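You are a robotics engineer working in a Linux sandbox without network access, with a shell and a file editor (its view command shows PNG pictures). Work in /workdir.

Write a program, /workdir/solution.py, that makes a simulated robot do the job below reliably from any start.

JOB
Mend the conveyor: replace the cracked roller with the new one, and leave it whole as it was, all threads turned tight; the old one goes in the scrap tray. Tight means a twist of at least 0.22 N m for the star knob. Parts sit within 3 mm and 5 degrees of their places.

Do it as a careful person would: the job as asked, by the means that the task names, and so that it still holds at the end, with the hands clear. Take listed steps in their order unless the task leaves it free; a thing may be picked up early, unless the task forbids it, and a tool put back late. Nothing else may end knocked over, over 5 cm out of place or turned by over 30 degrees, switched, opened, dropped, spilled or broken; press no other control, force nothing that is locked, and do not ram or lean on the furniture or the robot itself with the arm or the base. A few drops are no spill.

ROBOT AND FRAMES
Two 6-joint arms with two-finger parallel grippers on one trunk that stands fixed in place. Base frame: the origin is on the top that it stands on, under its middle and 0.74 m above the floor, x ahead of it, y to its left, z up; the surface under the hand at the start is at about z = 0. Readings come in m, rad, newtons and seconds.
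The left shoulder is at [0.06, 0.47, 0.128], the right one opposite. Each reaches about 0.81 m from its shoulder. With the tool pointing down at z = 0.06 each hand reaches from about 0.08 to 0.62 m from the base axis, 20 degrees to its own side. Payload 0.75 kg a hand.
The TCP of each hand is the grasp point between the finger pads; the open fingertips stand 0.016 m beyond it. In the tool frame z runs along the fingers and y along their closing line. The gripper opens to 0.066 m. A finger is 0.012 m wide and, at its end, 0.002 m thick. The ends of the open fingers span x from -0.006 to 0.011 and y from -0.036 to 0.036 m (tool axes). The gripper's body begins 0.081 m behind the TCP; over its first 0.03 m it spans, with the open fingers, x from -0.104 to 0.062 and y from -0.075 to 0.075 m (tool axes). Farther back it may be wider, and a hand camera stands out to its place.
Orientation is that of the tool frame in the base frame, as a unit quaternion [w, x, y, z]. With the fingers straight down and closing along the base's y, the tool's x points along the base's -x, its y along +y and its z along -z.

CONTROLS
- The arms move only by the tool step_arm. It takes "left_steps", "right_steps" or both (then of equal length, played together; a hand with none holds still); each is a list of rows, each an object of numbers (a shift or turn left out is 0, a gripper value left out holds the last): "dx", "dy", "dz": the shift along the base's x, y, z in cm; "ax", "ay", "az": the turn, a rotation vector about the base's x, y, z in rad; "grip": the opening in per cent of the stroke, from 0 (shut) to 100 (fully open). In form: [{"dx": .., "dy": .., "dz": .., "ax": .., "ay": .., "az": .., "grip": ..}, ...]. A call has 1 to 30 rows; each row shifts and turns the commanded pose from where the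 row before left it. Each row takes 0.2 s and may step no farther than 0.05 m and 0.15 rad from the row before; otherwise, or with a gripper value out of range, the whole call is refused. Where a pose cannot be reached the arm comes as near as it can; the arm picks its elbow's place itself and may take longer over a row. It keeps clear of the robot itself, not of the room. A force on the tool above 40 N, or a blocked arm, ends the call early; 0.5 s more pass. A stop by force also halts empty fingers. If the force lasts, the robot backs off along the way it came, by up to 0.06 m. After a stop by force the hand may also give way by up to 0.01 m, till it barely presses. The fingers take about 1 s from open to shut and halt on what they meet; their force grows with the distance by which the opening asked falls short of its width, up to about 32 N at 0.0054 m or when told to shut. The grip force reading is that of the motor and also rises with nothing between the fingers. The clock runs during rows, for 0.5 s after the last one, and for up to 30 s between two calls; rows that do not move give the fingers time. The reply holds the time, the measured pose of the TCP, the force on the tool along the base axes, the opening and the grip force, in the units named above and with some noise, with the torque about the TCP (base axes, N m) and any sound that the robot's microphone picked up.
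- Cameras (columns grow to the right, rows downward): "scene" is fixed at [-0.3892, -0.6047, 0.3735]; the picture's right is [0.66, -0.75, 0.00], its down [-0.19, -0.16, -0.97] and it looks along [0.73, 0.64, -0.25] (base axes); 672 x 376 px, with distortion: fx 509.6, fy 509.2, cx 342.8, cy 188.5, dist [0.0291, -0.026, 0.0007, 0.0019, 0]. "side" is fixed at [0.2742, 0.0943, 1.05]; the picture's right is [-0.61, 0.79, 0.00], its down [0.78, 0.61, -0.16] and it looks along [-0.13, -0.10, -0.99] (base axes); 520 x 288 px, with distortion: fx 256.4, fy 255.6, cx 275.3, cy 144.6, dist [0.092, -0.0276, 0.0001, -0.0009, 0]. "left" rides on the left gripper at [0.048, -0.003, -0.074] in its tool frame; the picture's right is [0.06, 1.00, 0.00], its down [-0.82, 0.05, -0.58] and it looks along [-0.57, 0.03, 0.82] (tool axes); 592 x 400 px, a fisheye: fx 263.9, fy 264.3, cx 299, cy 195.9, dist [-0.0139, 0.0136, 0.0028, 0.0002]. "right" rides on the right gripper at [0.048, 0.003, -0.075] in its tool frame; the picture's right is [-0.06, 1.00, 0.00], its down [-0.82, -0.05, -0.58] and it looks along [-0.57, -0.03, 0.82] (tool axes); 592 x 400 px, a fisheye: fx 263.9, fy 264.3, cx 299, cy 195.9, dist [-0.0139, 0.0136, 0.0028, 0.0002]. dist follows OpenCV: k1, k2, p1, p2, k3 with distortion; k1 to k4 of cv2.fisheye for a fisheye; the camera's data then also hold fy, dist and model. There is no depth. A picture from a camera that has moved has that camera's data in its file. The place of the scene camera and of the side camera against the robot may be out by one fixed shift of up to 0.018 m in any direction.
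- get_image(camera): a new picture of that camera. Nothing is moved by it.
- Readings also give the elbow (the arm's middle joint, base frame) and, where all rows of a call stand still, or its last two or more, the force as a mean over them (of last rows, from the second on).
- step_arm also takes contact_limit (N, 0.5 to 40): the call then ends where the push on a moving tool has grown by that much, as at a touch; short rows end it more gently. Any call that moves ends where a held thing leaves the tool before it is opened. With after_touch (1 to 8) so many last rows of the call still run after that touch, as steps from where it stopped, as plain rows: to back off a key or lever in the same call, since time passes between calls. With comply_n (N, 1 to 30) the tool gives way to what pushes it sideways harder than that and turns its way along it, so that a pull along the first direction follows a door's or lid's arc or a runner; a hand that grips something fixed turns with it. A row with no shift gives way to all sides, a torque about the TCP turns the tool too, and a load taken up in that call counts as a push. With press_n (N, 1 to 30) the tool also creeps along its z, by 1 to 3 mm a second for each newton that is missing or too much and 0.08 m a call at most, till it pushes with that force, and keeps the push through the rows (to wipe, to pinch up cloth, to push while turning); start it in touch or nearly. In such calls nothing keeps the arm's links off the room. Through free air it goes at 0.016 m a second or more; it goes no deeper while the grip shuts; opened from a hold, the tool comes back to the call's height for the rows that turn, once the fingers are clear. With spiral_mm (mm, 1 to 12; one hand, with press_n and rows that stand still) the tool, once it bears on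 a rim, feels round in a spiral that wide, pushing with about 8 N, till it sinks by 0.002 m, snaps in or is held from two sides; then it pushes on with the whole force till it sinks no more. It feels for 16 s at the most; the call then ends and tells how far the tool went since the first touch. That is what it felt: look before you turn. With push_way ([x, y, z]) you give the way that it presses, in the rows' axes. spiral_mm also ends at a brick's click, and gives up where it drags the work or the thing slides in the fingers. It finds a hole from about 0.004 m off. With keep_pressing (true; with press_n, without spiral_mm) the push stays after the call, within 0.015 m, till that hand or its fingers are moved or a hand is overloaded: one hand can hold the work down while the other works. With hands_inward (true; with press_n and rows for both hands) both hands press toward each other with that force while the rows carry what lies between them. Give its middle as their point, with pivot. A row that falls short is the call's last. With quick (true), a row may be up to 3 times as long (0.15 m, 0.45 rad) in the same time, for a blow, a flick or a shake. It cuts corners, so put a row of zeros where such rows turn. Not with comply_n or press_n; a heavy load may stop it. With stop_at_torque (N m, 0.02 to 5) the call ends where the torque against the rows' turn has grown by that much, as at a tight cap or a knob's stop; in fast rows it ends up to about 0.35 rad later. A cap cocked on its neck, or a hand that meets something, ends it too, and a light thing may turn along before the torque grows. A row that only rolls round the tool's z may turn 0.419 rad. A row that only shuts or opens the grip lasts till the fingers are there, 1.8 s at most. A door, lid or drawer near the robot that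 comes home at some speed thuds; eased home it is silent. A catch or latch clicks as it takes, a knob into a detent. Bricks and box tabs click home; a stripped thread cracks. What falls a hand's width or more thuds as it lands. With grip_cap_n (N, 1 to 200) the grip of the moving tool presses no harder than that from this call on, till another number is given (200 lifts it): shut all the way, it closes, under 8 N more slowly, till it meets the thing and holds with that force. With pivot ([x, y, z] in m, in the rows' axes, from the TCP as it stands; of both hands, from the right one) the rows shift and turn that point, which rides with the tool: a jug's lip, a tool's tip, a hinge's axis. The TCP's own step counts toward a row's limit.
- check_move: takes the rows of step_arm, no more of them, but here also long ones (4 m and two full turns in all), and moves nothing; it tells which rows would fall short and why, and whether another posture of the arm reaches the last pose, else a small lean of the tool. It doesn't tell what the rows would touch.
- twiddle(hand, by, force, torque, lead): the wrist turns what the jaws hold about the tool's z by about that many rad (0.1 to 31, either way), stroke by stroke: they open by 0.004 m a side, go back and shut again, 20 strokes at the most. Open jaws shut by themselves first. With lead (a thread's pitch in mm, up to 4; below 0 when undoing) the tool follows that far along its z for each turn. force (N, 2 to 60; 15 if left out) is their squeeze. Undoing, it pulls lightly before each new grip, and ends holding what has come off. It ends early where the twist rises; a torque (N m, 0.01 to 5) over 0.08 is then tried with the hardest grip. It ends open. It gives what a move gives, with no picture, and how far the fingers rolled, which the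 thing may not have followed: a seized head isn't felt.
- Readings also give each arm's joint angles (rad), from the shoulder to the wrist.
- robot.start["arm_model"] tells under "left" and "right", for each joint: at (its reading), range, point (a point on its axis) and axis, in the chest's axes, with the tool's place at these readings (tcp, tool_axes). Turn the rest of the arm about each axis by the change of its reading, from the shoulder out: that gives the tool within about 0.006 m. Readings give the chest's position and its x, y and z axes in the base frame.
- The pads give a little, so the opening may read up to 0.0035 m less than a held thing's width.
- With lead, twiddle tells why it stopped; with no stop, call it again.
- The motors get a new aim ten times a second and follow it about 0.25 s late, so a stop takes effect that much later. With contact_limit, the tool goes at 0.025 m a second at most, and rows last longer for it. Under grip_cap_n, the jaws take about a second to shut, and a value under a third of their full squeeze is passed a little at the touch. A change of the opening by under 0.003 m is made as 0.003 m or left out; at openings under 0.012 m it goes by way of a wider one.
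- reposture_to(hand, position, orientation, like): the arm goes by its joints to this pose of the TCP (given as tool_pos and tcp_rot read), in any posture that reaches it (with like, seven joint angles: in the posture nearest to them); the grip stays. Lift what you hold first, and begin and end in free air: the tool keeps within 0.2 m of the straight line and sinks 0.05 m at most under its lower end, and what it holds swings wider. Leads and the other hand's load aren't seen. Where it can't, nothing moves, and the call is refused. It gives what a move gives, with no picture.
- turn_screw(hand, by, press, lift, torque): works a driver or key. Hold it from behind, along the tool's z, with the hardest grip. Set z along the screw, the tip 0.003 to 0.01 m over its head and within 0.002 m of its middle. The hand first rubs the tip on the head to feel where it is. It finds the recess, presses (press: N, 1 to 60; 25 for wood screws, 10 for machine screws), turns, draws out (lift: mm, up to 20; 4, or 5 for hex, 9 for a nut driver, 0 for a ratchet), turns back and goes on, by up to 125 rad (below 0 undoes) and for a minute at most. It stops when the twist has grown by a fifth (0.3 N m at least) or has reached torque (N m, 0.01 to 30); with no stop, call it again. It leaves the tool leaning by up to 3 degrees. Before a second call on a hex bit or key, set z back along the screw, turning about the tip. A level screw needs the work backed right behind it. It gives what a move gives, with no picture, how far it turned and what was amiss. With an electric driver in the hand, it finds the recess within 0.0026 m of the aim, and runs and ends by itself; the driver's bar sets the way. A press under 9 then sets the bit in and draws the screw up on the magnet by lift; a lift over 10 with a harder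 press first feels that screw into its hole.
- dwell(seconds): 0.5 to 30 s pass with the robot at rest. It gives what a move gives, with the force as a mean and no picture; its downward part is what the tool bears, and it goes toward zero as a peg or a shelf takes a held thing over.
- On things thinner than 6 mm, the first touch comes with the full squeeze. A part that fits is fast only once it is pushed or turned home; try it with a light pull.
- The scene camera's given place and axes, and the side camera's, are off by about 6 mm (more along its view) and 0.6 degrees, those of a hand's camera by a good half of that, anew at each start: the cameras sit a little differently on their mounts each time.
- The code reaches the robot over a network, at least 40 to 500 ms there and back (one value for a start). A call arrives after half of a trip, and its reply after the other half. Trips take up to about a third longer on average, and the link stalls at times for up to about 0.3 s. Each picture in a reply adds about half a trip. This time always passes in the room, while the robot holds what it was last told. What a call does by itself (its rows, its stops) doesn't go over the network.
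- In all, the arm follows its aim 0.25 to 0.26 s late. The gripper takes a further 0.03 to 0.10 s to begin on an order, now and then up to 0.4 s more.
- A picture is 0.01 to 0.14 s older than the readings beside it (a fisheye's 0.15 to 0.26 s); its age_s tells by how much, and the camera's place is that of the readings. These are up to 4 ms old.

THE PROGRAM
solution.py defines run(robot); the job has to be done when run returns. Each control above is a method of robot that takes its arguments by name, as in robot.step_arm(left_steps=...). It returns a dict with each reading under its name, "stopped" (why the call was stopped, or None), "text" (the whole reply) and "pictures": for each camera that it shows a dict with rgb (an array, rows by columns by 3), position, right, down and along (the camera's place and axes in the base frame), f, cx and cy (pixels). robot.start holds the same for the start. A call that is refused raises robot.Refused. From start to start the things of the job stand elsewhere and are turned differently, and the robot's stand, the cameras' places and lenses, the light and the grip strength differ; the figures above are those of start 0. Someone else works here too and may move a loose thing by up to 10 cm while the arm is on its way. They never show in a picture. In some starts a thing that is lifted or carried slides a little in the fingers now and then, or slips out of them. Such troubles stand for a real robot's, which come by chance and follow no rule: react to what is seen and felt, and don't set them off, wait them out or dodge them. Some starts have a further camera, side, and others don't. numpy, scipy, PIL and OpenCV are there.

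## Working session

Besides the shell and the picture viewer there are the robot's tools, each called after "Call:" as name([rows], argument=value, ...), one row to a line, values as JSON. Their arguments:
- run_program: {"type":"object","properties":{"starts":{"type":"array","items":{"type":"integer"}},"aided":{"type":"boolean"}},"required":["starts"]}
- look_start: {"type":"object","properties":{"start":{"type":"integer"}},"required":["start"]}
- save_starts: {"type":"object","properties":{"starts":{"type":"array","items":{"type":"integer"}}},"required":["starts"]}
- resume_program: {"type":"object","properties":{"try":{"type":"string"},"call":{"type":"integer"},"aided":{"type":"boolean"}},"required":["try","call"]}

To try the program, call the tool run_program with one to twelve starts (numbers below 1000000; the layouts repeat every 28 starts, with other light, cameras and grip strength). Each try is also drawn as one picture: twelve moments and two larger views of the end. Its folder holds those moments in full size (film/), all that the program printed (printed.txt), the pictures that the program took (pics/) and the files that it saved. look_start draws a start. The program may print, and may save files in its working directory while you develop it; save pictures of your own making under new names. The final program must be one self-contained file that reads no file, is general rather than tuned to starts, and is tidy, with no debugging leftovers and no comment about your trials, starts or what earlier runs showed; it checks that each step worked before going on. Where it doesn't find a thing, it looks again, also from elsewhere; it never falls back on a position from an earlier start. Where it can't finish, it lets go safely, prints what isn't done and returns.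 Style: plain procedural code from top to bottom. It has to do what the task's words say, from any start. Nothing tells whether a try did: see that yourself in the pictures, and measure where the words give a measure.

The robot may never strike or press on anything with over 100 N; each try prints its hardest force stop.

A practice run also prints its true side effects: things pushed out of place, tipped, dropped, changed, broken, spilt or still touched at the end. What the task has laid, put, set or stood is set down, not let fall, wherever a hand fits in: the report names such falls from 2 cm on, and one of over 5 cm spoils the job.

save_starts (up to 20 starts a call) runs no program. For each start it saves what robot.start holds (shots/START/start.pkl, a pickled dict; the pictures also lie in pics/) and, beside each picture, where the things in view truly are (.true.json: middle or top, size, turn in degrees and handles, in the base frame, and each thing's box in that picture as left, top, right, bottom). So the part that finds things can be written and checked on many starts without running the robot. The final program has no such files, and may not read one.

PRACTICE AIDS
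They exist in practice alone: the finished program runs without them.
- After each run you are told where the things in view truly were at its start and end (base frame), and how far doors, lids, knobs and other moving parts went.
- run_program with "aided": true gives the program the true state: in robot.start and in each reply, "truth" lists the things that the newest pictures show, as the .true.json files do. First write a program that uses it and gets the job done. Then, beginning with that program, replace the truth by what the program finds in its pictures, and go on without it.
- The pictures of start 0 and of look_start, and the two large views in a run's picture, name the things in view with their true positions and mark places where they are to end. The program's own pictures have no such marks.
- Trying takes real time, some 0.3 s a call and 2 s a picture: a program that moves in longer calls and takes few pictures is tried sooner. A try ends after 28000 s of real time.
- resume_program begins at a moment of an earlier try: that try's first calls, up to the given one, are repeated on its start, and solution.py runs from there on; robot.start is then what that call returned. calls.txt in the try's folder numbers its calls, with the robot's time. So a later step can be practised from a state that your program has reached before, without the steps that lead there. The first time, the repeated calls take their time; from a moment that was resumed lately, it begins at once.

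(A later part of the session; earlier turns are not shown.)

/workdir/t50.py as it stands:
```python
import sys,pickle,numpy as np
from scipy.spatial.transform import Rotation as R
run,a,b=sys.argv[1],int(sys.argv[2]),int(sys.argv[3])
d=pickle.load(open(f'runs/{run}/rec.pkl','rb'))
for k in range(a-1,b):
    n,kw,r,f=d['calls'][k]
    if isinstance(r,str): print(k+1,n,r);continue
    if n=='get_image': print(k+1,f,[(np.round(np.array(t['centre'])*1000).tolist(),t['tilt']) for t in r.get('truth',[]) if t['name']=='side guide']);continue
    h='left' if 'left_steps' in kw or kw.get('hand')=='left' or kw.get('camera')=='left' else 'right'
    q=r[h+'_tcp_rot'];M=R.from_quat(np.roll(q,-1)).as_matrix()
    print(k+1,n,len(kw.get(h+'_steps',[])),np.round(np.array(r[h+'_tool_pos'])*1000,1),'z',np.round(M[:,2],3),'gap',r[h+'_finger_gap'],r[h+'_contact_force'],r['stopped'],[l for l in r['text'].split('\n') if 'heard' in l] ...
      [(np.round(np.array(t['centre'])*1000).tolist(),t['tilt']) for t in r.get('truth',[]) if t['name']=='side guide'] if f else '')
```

```bash
cd /workdir && sed -n 760,1148p src/p4.py; cat src/x9.py; cat tt.sh
```

```text
        vars(thing).update(RIGHTING[thing.kind], place=None)
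        lay_aside(arm, thing)
        raise Trouble(f'the {thing.name} had to be righted first')


def lower(arm, T, beyond):
    """Steps down to a pose, and that far beyond it, until the load bears. Gives the height left above the pose."""
    aim, unloaded = pose(arm)[2, 3] - T[2, 3], np.inf
    while True:
        aim -= .004
        stopped = move(arm, raised(T, aim), .005, free=.0022)
        check_hold(arm)
        left, unloaded = pose(arm)[2, 3] - T[2, 3], min(unloaded, arm.force[2])
        note('  lower', mm(aim), mm(apart(T, pose(arm))[:3]), arm.force)  # DEV
        if stopped or aim < -beyond or left - aim > .007 or (left - aim > .002 and arm.force[2] > unloaded + 6):
            return left


def let_go(arm, thing, state, at):
    thing.state, thing.pose = state, at
    play(arm, relax_rows(arm) + [grip_row(thing.opening)])
    if thing.kind == 'fallen guide':
        # Drawn off level, the upper finger tips it over.
        move(arm, frame(pose(arm)[:3, 2] * [-.03, -.03, 0]) @ pose(arm), .006, free=.003)
    move(arm, backed(pose(arm), .045), .012, free=.006)


def righting_cost(arm, thing, T):
    """How awkward it will be to stand a knob up once it is laid down at this pose."""
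    axis = moved(T, thing.solids)[0][1][:3, 2]
    if thing.colour != DARK or axis[2] > .9:
        return 0
    fallen, kind = level(T[:3, 3], np.arctan2(axis[1], axis[0])), KINDS['fallen knob']
    return costs_of(arm, [(fallen @ H, 0) for H, cost in kind['holds'] if not cost], kind['opening'], thing).min()


def lay_costs(arm, thing, target):
    """The cost of each of the poses that come to the same for the held thing at a target."""
    ways = [(target @ S @ inv(thing.in_hand), cost + righting_cost(arm, thing, target @ S)) for S, cost in thing.turns]
    return costs_of(arm, ways, thing.opening, thing)


def aim_load(arm, thing, target):
    c = lay_costs(arm, thing, target); note('aim', c.argmin(), 'of', len(c), 'cost', round(c.min(), 3), 'room', mm(job.room[c.argmin()]))  # DEV
    return target @ thing.turns[lay_costs(arm, thing, target).argmin()][0]


def set_down(arm, thing, target):
    """Lowers the held thing until it rests, and lets go. Keeps it and tells so if it comes to rest too high."""
    T = target @ inv(thing.in_hand)
    move(arm, raised(T, .016), .008, free=.006, contact_limit=20)
    left = lower(arm, T, .02)
    note('laid', thing.name, mm(left))  # DEV
    if left > (.03 if thing.kind in RIGHTING and thing.kind != 'fallen guide' else .012):
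        lift(arm, .03)
        return False
    at = pose(arm) @ thing.in_hand
    at = level(np.r_[at[:2, 3], target[2, 3]], heading(at))
    let_go(arm, thing, 'lost' if thing.kind in RIGHTING else 'loose', at)
    return True


def choose_place(arm, thing, reserved):
    """Finds a bare place on the table for a part, easy to reach and with room round it; tells whether there is one."""
    solids = obstacles(thing) + moved(job.conveyor, LEAFLET) + [s for t in reserved for s in moved(t.place, t.solids)]
    local, reach = put(inv(job.conveyor), FLOOR)[..., :2], length(GRID - arm.shoulder[:2])
    free = job.bare & (abs(local) < BENCH - [.03, .05]).all(-1) & (abs(local) > [.085, .125]).any(-1)
    for height in (.003, ROLLER_RADIUS):
        free &= clearance(FLOOR + [0, 0, height], solids) > .001
    free = cv2.distanceTransform(free.astype(np.uint8), cv2.DIST_L2, 5) * CELL
    cells = np.argwhere((free > .01) & (reach > .2) & (reach < .55))
    at = FLOOR[tuple(cells.T)]
    above = np.min([clearance(at + [0, 0, z], solids) - r for z, r in ((.12, .04), (.17, .09), (.27, .09))], 0)
    cost = .02 * length(at - thing.seat[:3, 3]) + .2 * np.maximum(abs(reach[tuple(cells.T)] - .38) - .12, 0) \
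        + .15 * np.maximum(.18 - clearance(at + [0, 0, .2], ROBOT[:2]), 0)
    places, held = [], thing.state == 'held'
    for yaw in np.radians([0, 30, -30, 60, -60, 90, -90]) if thing.colour == BLUE else (0,):
        start = level([0, 0, thing.rest], heading(thing.seat) + yaw)
        offsets = np.unique(np.round(put(start, footprint(thing))[:, :2] / CELL).astype(int), axis=0)
        index = np.clip(cells[:, None] + offsets, 0, np.array(free.shape) - 1)
        room = np.minimum(free[index[..., 0], index[..., 1]].min(1), above)
        merit = np.minimum(room, .028) - cost - .002 * abs(yaw) - (room < .008)
        # For a thing that is in the hand, several places are weighed by how the hand would get there.
        for _ in range(8 if held else 1):
            if merit.max(initial=-1) > -1:
                place = frame(at[merit.argmax()]) @ start
                places.append((merit.max() - (lay_costs(arm, thing, place).min() if held else 0), place))
                merit[length(at - at[merit.argmax()]) < .05] = -1
    thing.place = max(places, key=lambda found: found[0], default=(0, None))[1]
    if thing.place is not None: note('place', thing.name, mm(thing.place[:2, 3]), deg(heading(thing.place)), 'merit', mm(max(p[0] for p in places)), len(places))  # DEV
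    return thing.place is not None


def reserve_place(arm, thing):
    reserved = [t for t in job.things if t.place is not None and t.state == 'seated' and t is not thing]
    if not (choose_place(arm, thing, reserved) or choose_place(arm, thing, [])):
        raise Trouble(f'there is no room to lay the {thing.name}')


def place_is_bare(arm, thing):
    """Looks past the held thing whether anything has come to its place."""
    pic = picture(arm)
    measure_held(arm, pic, thing)
    taken = cv2.erode(coloured_cells(pic, in_the_way(pic))[0].astype(np.uint8), np.ones((5, 5))) > 0
    job.bare &= ~taken
    known = room_for([thing.place], surface_points(thing), solids_of('loose'))[0]
    return known > .005 and (clearance(FLOOR[taken] + [0, 0, .01], moved(thing.place, thing.solids)) > .02).all()


def lay_aside(arm, thing):
    """Lays the held thing at its place on the table, or at another if that will not do."""
    for _ in range(4):
        if thing.place is None:
            reserve_place(arm, thing)
        target = aim_load(arm, thing, thing.place)
        if travel(arm, raised(target, .055) @ inv(thing.in_hand)) and place_is_bare(arm, thing) \
                and set_down(arm, thing, target):
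            return
        note('PLACE TAKEN')  # DEV
        job.bare &= length(GRID - thing.place[:2, 3]) > .02
        thing.place = None
    raise Trouble(f'no bare place is found for the {thing.name}')


def bring_home(arm, thing, target):
    """Lowers the held thing onto or into its seat; where it stays too high, feels round for the hole or notch."""
    travel(arm, raised(target, thing.clear + .02) @ inv(thing.in_hand))
    measure_held(arm, located_picture(arm), thing)
    for _ in range(4):
        settle(arm, raised(target, thing.clear + .004) @ inv(thing.in_hand), .002, 3)
        measure_held(arm, located_picture(arm), thing)
        T = target @ inv(thing.in_hand)
        settle(arm, raised(T, thing.clear), .0007, free=.006)
        left = lower(arm, T, .003)
        note('home', thing.name, mm(left), mm(apart(target, pose(arm) @ thing.in_hand)[:3]))  # DEV
        if HOME < left < thing.rim + HOME:
            play(arm, [row(np.zeros(6))] * 3, press_n=5, spiral_mm=3)
            check_hold(arm)
            T[:2, 3] = pose(arm)[:2, 3]
            left = lower(arm, T, .003)
            note('home FELT', thing.name, mm(left), mm(apart(target, pose(arm) @ thing.in_hand)[:3]))  # DEV
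        if left < HOME:
            return
        lift(arm, thing.clear + .004 - left)
    raise Trouble(f'the {thing.name} does not go into its seat')


def sits_home(arm, thing):
    """Looks whether a part that was let go sits in its seat."""
    jaws(arm, OPEN)
    T, quality = measure(located_picture(arm, thing), thing, thing.seat, .003, .005)
    off = apart(thing.seat, T)
    note('check', thing.name, round(quality, 2), mm(off[:3]), deg(off[3:]))  # DEV
    return quality > .5 and length(off[:2]) < .003 and abs(off[2]) < .0035 \
        and (thing.kind == 'knob' or length(off[4:]) < .04)


# ---------------------------------------------------------------- the knobs

HALF_STROKE, THREAD_LENGTH = 2.8, .0062


def along_guide(arm, p):
    """Of the two tool poses here whose camera looks along the guide, the one wound back farther."""
    poses = [down(p, heading(job.conveyor) + a) for a in (-np.pi / 2, np.pi / 2)]
    rolls = [joints_for(arm, T)[5] * arm.roll_sense for T in poses]
    return poses[np.argmin([r if abs(r) < ROLL_RANGE - .2 else 9 for r in rolls])]


def reach_knob(arm, knob):
    use(arm)
    jaws(arm, OPEN)
    travel(arm, along_guide(arm, put(knob.seat, [0, 0, KNOB_HEIGHT + .05])))


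def regrip(arm, knob, angle):
    """Opens, rolls the wrist to this angle, centres the fingers on the knob's head and grips it."""
    if play(arm, relax_rows(arm) + [grip_row(knob.opening)] + relax_rows(arm, .003) + roll_rows(arm, angle)):
        raise Trouble(f'the fingers catch beside the {knob.name}')
    close_round(arm, knob, down(put(knob.pose, [0, 0, KNOB_GRIP]), heading(pose(arm)) + np.pi))


def turn_knob(arm, knob, to, step=.41, **options):
    """Rolls the wrist to this angle with the knob, and keeps count of its height on the thread."""
    before = roll(arm)
    stopped = play(arm, roll_rows(arm, to, step), **options)
    knob.rise = min(knob.rise - (roll(arm) - before) * THREAD_PITCH / (2 * np.pi), THREAD_LENGTH)
    knob.pose = raised(knob.seat, max(knob.rise, 0))
    note('turned', round(roll(arm) - before, 2), 'rise', mm(knob.rise), mm(put(inv(knob.seat), pose(arm)[:3, 3])), 'gap', mm(arm.gap), 'twist', round(arm.twist, 2), 'lag', mm((arm.aim - arm.q)[5] * arm.roll_sense), arm.force)  # DEV
    return stopped


def comes_off(arm, knob):
    """Pulls lightly at the gripped knob, and lifts it off if it is free."""
    start = pose(arm)
    for pull in (.005, .011):
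        move(arm, raised(start, pull), free=0)
        note('pull', mm(pull), mm(pose(arm)[2, 3] - start[2, 3]), arm.force)  # DEV
        if pose(arm)[2, 3] < start[2, 3] + pull / 2 or not holds(arm, knob):
            return False
    knob.state, knob.in_hand = 'held', inv(start) @ down(put(knob.pose, [0, 0, KNOB_GRIP]), heading(start) + np.pi) \
        @ inv(knob.holds[0][0])
    lift(arm, knob.clear - .008)
    return True


def unscrew(arm, knob):
    reach_knob(arm, knob)
    located_picture(arm)
    for _ in range(14):
        regrip(arm, knob, HALF_STROKE)
        turn_knob(arm, knob, -HALF_STROKE)
        if knob.rise > THREAD_LENGTH - .001 and comes_off(arm, knob):
            return
    raise Trouble(f'the {knob.name} does not come off')


def start_thread(arm, knob):
    """Sets the held knob on its stud and turns it until a light pull shows that the thread has taken."""
    start = raised(knob.seat, THREAD_LENGTH)
    for _ in range(4):
        T = along_guide(arm, put(start, [0, 0, KNOB_GRIP]))
        bring_home(arm, knob, level(start[:3, 3], heading(T @ knob.in_hand)))
        knob.state, knob.rise = 'seated', THREAD_LENGTH
        turn_knob(arm, knob, HALF_STROKE, .2, stop_at_torque=.2)
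        if not comes_off(arm, knob):
            return
    raise Trouble(f'the thread of the {knob.name} does not take')


def tighten(arm, knob):
    """Turns on in small steps. Tells whether the knob bore the full twist twice running."""
    firm = 0
    for n in range(20):
        turn_knob(arm, knob, arm.aim[5] * arm.roll_sense + (.015 if firm else .05))
        firm = firm + 1 if arm.twist > KNOB_TWIST else 0
        if firm == 2 or (n > 5 and arm.twist < .1):
            break
    return firm == 2


def screw_down(arm, knob):
    """Runs the knob down its thread, slowly near the end, and tightens it."""
    for _ in range(14):
        regrip(arm, knob, -HALF_STROKE)
        if turn_knob(arm, knob, HALF_STROKE, .41 if knob.rise > .002 else .15, stop_at_torque=.15):
            if roll(arm) > HALF_STROKE - .6:
                regrip(arm, knob, 0.)
            if tighten(arm, knob):
                play(arm, relax_rows(arm) + [grip_row(knob.opening)])
                return lift(arm, .045)
    raise Trouble(f'the {knob.name} does not get tight')


# ---------------------------------------------------------------- the steps of the job

def take_off(thing):
    arm = job.fitter
    if thing.state == 'lost':
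        search(arm, thing)
    if thing.pose[2, 3] > .008:
        (unscrew if thing.kind == 'knob' and thing.state == 'seated' else grasp)(arm, thing)
        lay_aside(arm, thing)


def lies_in_tray(arm, roller):
    inside = abs(put(inv(job.tray.pose), FLOOR)[..., :2]) < [.085, .045]
    area = table_view(picture(arm), .03)[0][inside.all(-1), roller.sought].sum() * CELL ** 2
    note('in tray', round(area * 1e4, 1))  # DEV
    return area > .0005


def scrap(roller):
    arm, tray = nearer_arm(job.tray.pose), job.tray
    grasp(arm, roller)
    for _ in range(5):
        # The tray is first seen from aside, where the roller does not hide it.
        away = unit(job.conveyor[:2, 3] - tray.pose[:2, 3])
        views = [(down(np.r_[tray.pose[:2, 3] + .15 * away, .19], np.arctan2(away[1], away[0]) + a), 0)
                 for a in (-1.5, 1.5)]
        travel(arm, views[choose(arm, views, arm.gap, roller)][0])
        if not look_at(arm, tray):
            continue
        inside = raised(tray.pose, TRAY_FLOOR + ROLLER_RADIUS)
        travel(arm, raised(aim_load(arm, roller, inside), .065) @ inv(roller.in_hand))
        measure_held(arm, picture(arm), roller)
        if look_at(arm, tray) and set_down(
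                arm, roller, aim_load(arm, roller, raised(tray.pose, TRAY_FLOOR + ROLLER_RADIUS))):
            if lies_in_tray(arm, roller):
                return
            roller.state = 'lost'
            break
    raise Trouble(f'the {roller.name} is not in the {tray.name}')


def put_in(thing):
    arm = job.fitter if thing.colour == BLUE else nearer_arm(thing.pose, thing.seat)
    grasp(arm, thing)
    bring_home(arm, thing, aim_load(arm, thing, thing.seat))
    let_go(arm, thing, 'seated', thing.seat)
    if not sits_home(arm, thing):
        thing.state = 'lost'
        raise Trouble(f'the {thing.name} does not sit right')


def put_on(knob):
    arm = job.fitter
    if knob.state == 'seated':
        reach_knob(arm, knob)
        located_picture(arm, knob)
    else:
        grasp(arm, knob)
        start_thread(arm, knob)
    screw_down(arm, knob)
    reach_knob(arm, knob)
    if not sits_home(arm, knob) and knob.rise > .0015:
        take_off(knob)
        raise Trouble(f'the {knob.name} was tight before it was down')


def free_hand(arm):
    """Lays aside what the hand holds or, failing that, sets it down right here; then opens and draws back."""
    thing = held_thing()
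    if thing:
        try:
            lift(arm, .03)
            return lay_aside(arm, thing)
        except Trouble:
            if thing.state == 'held':
                lower(arm, raised(pose(arm), thing.rest - (pose(arm) @ thing.in_hand)[2, 3]), .01)
                thing.state, thing.pose = 'lost', pose(arm) @ thing.in_hand
    play(arm, relax_rows(arm) + [grip_row(min(OPEN, arm.gap + .012))])
    move(arm, backed(pose(arm), .05), .012, free=.006)


def persist(step, thing):
    """Does a step, and begins it anew after a trouble."""
    for attempt in range(8):
        try:
            note('=====', step.__name__, thing.name)  # DEV
            if attempt:
                free_hand(job.active)
            return step(thing)
        except Trouble as trouble:
            note('TROUBLE', trouble)  # DEV
            if attempt == 7:
                raise


def plan_job():
    """Finds all the things and gives the steps of the job."""
    old, pics = survey()
    knobs, guides = [[t for t in job.things if t.kind == kind] for kind in ('knob', 'guide')]
    old.name, old.sought = 'cracked roller', BROWN
    # It only goes in the tray, so it may also be held aslant.
    old.holds = [(frame([x, 0, 0], turn([0, b, 0])) @ down([0, 0, .008]), 2 * abs(x) + .1 * abs(b))
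                 for x in (0, -.02, .02) for b in np.radians([0, 12, -12, 24, -24, 34, -34])]
    new, job.tray = add_thing('new roller', 'roller', sought=YELLOW), add_thing('scrap tray', 'tray')
    new.seat = old.seat
    spot(pics, add_thing('cradle', 'cradle'), 0)
    for thing in (new, job.tray):
        if not spot(pics, thing):
            search(job.active, thing)
    job.fitter = nearer_arm(*[knob.seat for knob in knobs])
    for thing in guides + knobs:
        reserve_place(job.fitter, thing)
    return [(take_off, thing) for thing in knobs + guides] + [(scrap, old), (put_in, new)] \
        + [(put_in, guide) for guide in guides[::-1]] + [(put_on, knob) for knob in knobs[::-1]]


def run(robot):
    set_up(robot)
    job.conveyor, job.things, job.active = None, [], job.arms['right']
    steps = None
    try:
        steps = plan_job()
        while steps:
            persist(*steps[0])
            steps.pop(0)
        print('The conveyor is mended.')
    except (Trouble, robot.Refused) as trouble:
        print(f'Given up: {trouble}. Not done:',
              ', '.join(f'{step.__name__} {thing.name}'.replace('_', ' ') for step, thing in steps or []) or 'all')
    try:
        if steps:
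            free_hand(job.active)
        park(job.active)
    except (Trouble, robot.Refused) as trouble:
        print(f'The hand could not be cleared: {trouble}.')
# fault injection: a guide is let go at a random moment of its way between its seat and its place
def drop_on_way(arm,thing,T,rs):
    sync(arm);way=plan_way(arm,T);marks=[pose(arm)]+way
    cost=np.array([length(apart(a,b)[:3])/.025+length(apart(a,b)[3:])/.13+3 for a,b in zip(marks,marks[1:])])
    cost[0]*=.1;cost[-1]*=.1;i=rs.choice(len(way),p=cost/cost.sum())
    for F in way[:i]: move(arm,F,.025)
    rows=rows_to(arm,joints_for(arm,way[i])+arm.sag,.025);k=int(len(rows)*(rs.rand()**1.6 if thing.pose[2,3]>.03 else 1-.999*rs.rand()**1.6))
    rows=rows[:k+2];rows[k]=dict(rows[k],**grip_row(arm.gap+.006))
    play(arm,rows);sync(arm)
    thing.state,thing.pose='lost',pose(arm)@thing.in_hand
    note('INJECT drop',thing.name,'leg',i,'of',len(way),mm(put(inv(job.conveyor),thing.pose[:3,3])),deg(heading(thing.pose)))
    raise Trouble('injected')
_done=[];SEED=0;CAP=1150
def truth(): return [(mm(put(inv(job.conveyor),x['centre'])),x.get('tilt'),x.get('turn')) for x in job.robot.truth if x['name']=='side guide']
def cycle(k):
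    def step(t):
        arm=job.fitter
        if k not in _done:
            rs=np.random.RandomState(int(abs(job.conveyor[:2,3].sum())*1e6)%100000+k+SEED)
            seated=t.state=='seated'
            grasp(arm,t);_done.append(k)
            drop_on_way(arm,t,raised(t.place,.055)@inv(t.in_hand) if seated else raised(t.seat,.041)@inv(t.in_hand),rs)
        if t.state=='lost': search(arm,t)
        note('FOUND',t.name,t.kind,t.state,mm(put(inv(job.conveyor),put(t.pose,GUIDE_MIDDLE))),truth())
        if t.state=='seated' or t.kind!='guide' or t.pose[2,3]>.008 or length(t.pose[:2,3]-t.place[:2,3])>.03:
            grasp(arm,t);lay_aside(arm,t)
        note('RECOVERED',t.name)
    return step
def persist(step, thing):
    for attempt in range(8):
        try:
            if attempt: free_hand(job.active)
            return step(thing)
        except Trouble as trouble:
            note('TROUBLE', trouble)
            if attempt == 7 or 'not found' in str(trouble): raise
def run(robot):
    set_up(robot)
    job.conveyor, job.things, job.active = None, [], job.arms['right']
    s=plan_job();bad=[]
    persist(*s[0]);persist(*s[1])
    for k in range(6):
        if len(_kept)>75 or _time.time()-job.robot.t0>750: break
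        t=s[2+k%2][1]
        if t.name in bad: continue
        try: persist(cycle(k),t)
        except Trouble as e:
            note('NOT RECOVERED',t.name,e,truth());bad.append(t.name);free_hand(job.active)
    park(job.active)
#!/bin/bash
for r in runs/$1_*; do echo == $r; awk '$1>36' $r/o.txt | grep -E "TROUBLE|FAILED|FELT|PLACE|SHORT|REFUSED|SOUND| spot .* (0\.[5-9][0-9]*|1.0) \[|in seat|STOP.*(force on|blocked|left the)" | cut -c1-150 | head -${2:-14}; done
```

```bash
cd /workdir && grep -h "grasped .* guide" runs/0[2-4]*/o.txt | awk '{print $6}' | sort -n | uniq -c | tr '\n' ';'; echo; grep -h "silhouette" runs/04[0-2]*/o.txt | cut -c1-140; cp -r src old/src_042
```

```text
     26 3.1;    214 3.2;     57 3.3;    116 3.4;     31 3.5;     10 3.6;      3 3.7;     28 3.8;      3 3.9;      1 4.0;      1 4.3;      1 7.0;      3 7.1;      1 18.6;      1 19.8;      1 20.1;      1 20.5;      1 21.7;      1 22.4;      1 22.7;      1 22.8;      1 23.2;      1 23.3;      1 23.6;      1 24.1;      1 25.6;      1 25.7;      1 25.9;      2 27.0;      1 27.2;      2 27.4;      1 27.7;      1 28.9;      1 29.2;      1 29.3;      5 29.4;      1 29.5;      2 29.6;      1 29.7;      1 29.8;      5 30.0;      4 30.1;      1 30.2;      1 31.7;      1 34.4;      1 36.5;      1 37.1;      1 38.8;
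12 644.6 silhouette 3 0.94 [-128.8, -21.1, 1.0] tilt 141.2 pitch -0.6
53 732.4 silhouette 3 0.95 [-127.4, -19.1, 1.0] tilt 136.9 pitch 0.0
105 839.4 silhouette 1 0.9 [83.3, -454.8, 16.0] tilt 1.1 pitch 1.1
174 328.0 silhouette 3 0.94 [-65.9, 1.6, 68.5] tilt 31.5 pitch 0.0
217 406.4 silhouette 3 0.91 [-70.3, -0.3, 64.0] tilt 78.5 pitch 0.0
261 479.3 silhouette 3 0.92 [-69.8, -2.3, 59.5] tilt 3.1 pitch -1.1
304 551.2 silhouette 3 0.92 [-70.8, 1.7, 58.0] tilt 4.3 pitch -0.6
347 621.3 silhouette 3 0.92 [-70.8, -0.3, 62.5] tilt 0.0 pitch -0.0
164 316.9 silhouette 3 0.96 [-61.2, 18.5, 70.0] tilt 45.8 pitch 0.6
207 410.5 silhouette 1 0.89 [-267.0, -229.4, 40.0] tilt 90.0 pitch 12.0
252 485.3 silhouette 1 0.87 [114.2, -457.3, 19.0] tilt 112.9 pitch 1.1
152 287.9 silhouette 3 0.93 [-136.2, 34.8, 20.5] tilt 81.4 pitch -1.7
205 369.0 silhouette 3 0.93 [71.0, -0.3, 62.5] tilt 1.4 pitch 0.0
248 439.4 silhouette 3 0.95 [70.5, -0.3, 62.5] tilt 1.4 pitch 0.0
292 515.8 silhouette 3 0.94 [70.0, -0.3, 62.5] tilt 2.6 pitch 0.0
335 596.3 silhouette 3 0.94 [70.5, -0.3, 62.5] tilt 0.0 pitch 0.0
379 673.9 silhouette 3 0.95 [70.0, -0.3, 62.5] tilt 1.2 pitch 0.0
154 280.5 silhouette 2 0.86 [-147.4, -37.0, 25.0] tilt 90.0 pitch 0.6
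196 351.5 silhouette 1 0.9 [58.5, -417.0, 16.0] tilt 90.0 pitch 0.6
236 425.3 silhouette 1 0.92 [42.2, -456.9, 13.0] tilt 1.4 pitch -0.0
161 311.4 silhouette 2 0.92 [-132.4, 62.4, 13.0] tilt 0.6 pitch -0.6
212 396.5 silhouette 2 0.86 [-120.9, 68.5, 17.5] tilt 7.2 pitch 0.6
296 561.5 silhouette 3 0.71 [-121.9, -41.6, 31.0] tilt 143.4 pitch 13.7
342 643.7 silhouette 3 0.73 [-121.5, -75.4, 25.0] tilt 38.8 pitch -2.9
160 280.8 silhouette 2 0.94 [-61.7, -0.9, 68.5] tilt 39.9 pitch -1.1
203 359.3 silhouette 1 0.89 [1.3, -383.5, 17.5] tilt 101.5 pitch 0.0
244 455.4 silhouette 1 0.87 [-149.8, -130.5, 19.0] tilt 111.3 pitch -0.2
```

```bash
cd /workdir && grep -E "grasped .* guide (7|4)\.[0-9] " runs/0[2-4]*/o.txt | cut -c1-140
```

```text
runs/029_start12/o.txt:133 213.7 grasped near guide 7.0 2.7
runs/034_start146/o.txt:197 500.6 grasped far guide 4.3 32.7
runs/042_start8/o.txt:234 458.3 grasped far guide 7.1 33.3
runs/042_start8/o.txt:314 595.0 grasped far guide 7.1 32.6
runs/042_start8/o.txt:360 681.5 grasped far guide 7.1 33.1
runs/042_start9/o.txt:216 409.3 grasped near guide 4.0 33.4
```

```bash
cd /workdir && awk '$1>=128 && $1<=140' runs/029_start12/o.txt | cut -c1-170; python3 t50.py 029_start12 130 136 2>&1 | cut -c1-250
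```

```text
129 209.9   settle [-0.2, -4.2, -0.9] [-1.0, 0.3, -1.4] 2
131 211.9   settle [-0.0, -4.2, -0.9] [-1.0, 0.3, -1.5] 1
132 212.8 STOP stopped in row 1 (right hand): the force on the tool passed its limit at 45 N (the readings are from after the [-0.5 -0.5  0.4] 0.01
133 213.7 grasped near guide 7.0 2.7
134 215.3 STOP stopped in row 4 (right hand): the force on the tool changed by as much as was asked; the commanded pose now l [-1.3 -2.2  0. ] -0.01
137 219.2 TROUBLE the near guide had to be drawn clear first
137 219.2 ===== put_in near guide
140 223.5 choose 1 of 14 cost 0.007 room 9.7 stretch 418.2 lean [0.0, 0.0]
130 step_arm 2 [235.9  13.8  30.7] z [-0.064  0.024 -0.998] gap 0.023 [6.0, 21.0, -2.3] None [] 
131 step_arm 2 [235.8  13.8  30.7] z [-0.064  0.024 -0.998] gap 0.0234 [8.0, 25.5, -4.8] None [] 
132 step_arm 1 [242.5  14.2  31.2] z [-0.056  0.035 -0.998] gap 0.0064 [-0.5, -0.5, 0.4] stopped in row 1 (right hand): the force on the tool passed its limit at 45 N (the readings are from after the stop); the commanded pose is now the measured one 
133 reposture_to 0 [242.5  14.3  31.3] z [-0.056  0.036 -0.998] gap 0.007 [4.1, 11.0, -4.5] None [] 
134 step_arm 6 [240.8  14.2  31.7] z [-0.045  0.045 -0.998] gap 0.0064 [-1.3, -2.2, 0.0] stopped in row 4 (right hand): the force on the tool changed by as much as was asked; the commanded pose now lies on the row's line, as far along as the tool got
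135 reposture_to 0 [240.4  14.1  31.9] z [-0.043  0.042 -0.998] gap 0.007 [3.0, 10.1, -3.6] None [] 
136 step_arm 2 [233.2  13.6  31.9] z [-0.053  0.03  -0.998] gap 0.0221 [-0.4, 5.1, -0.6] None [] 
```

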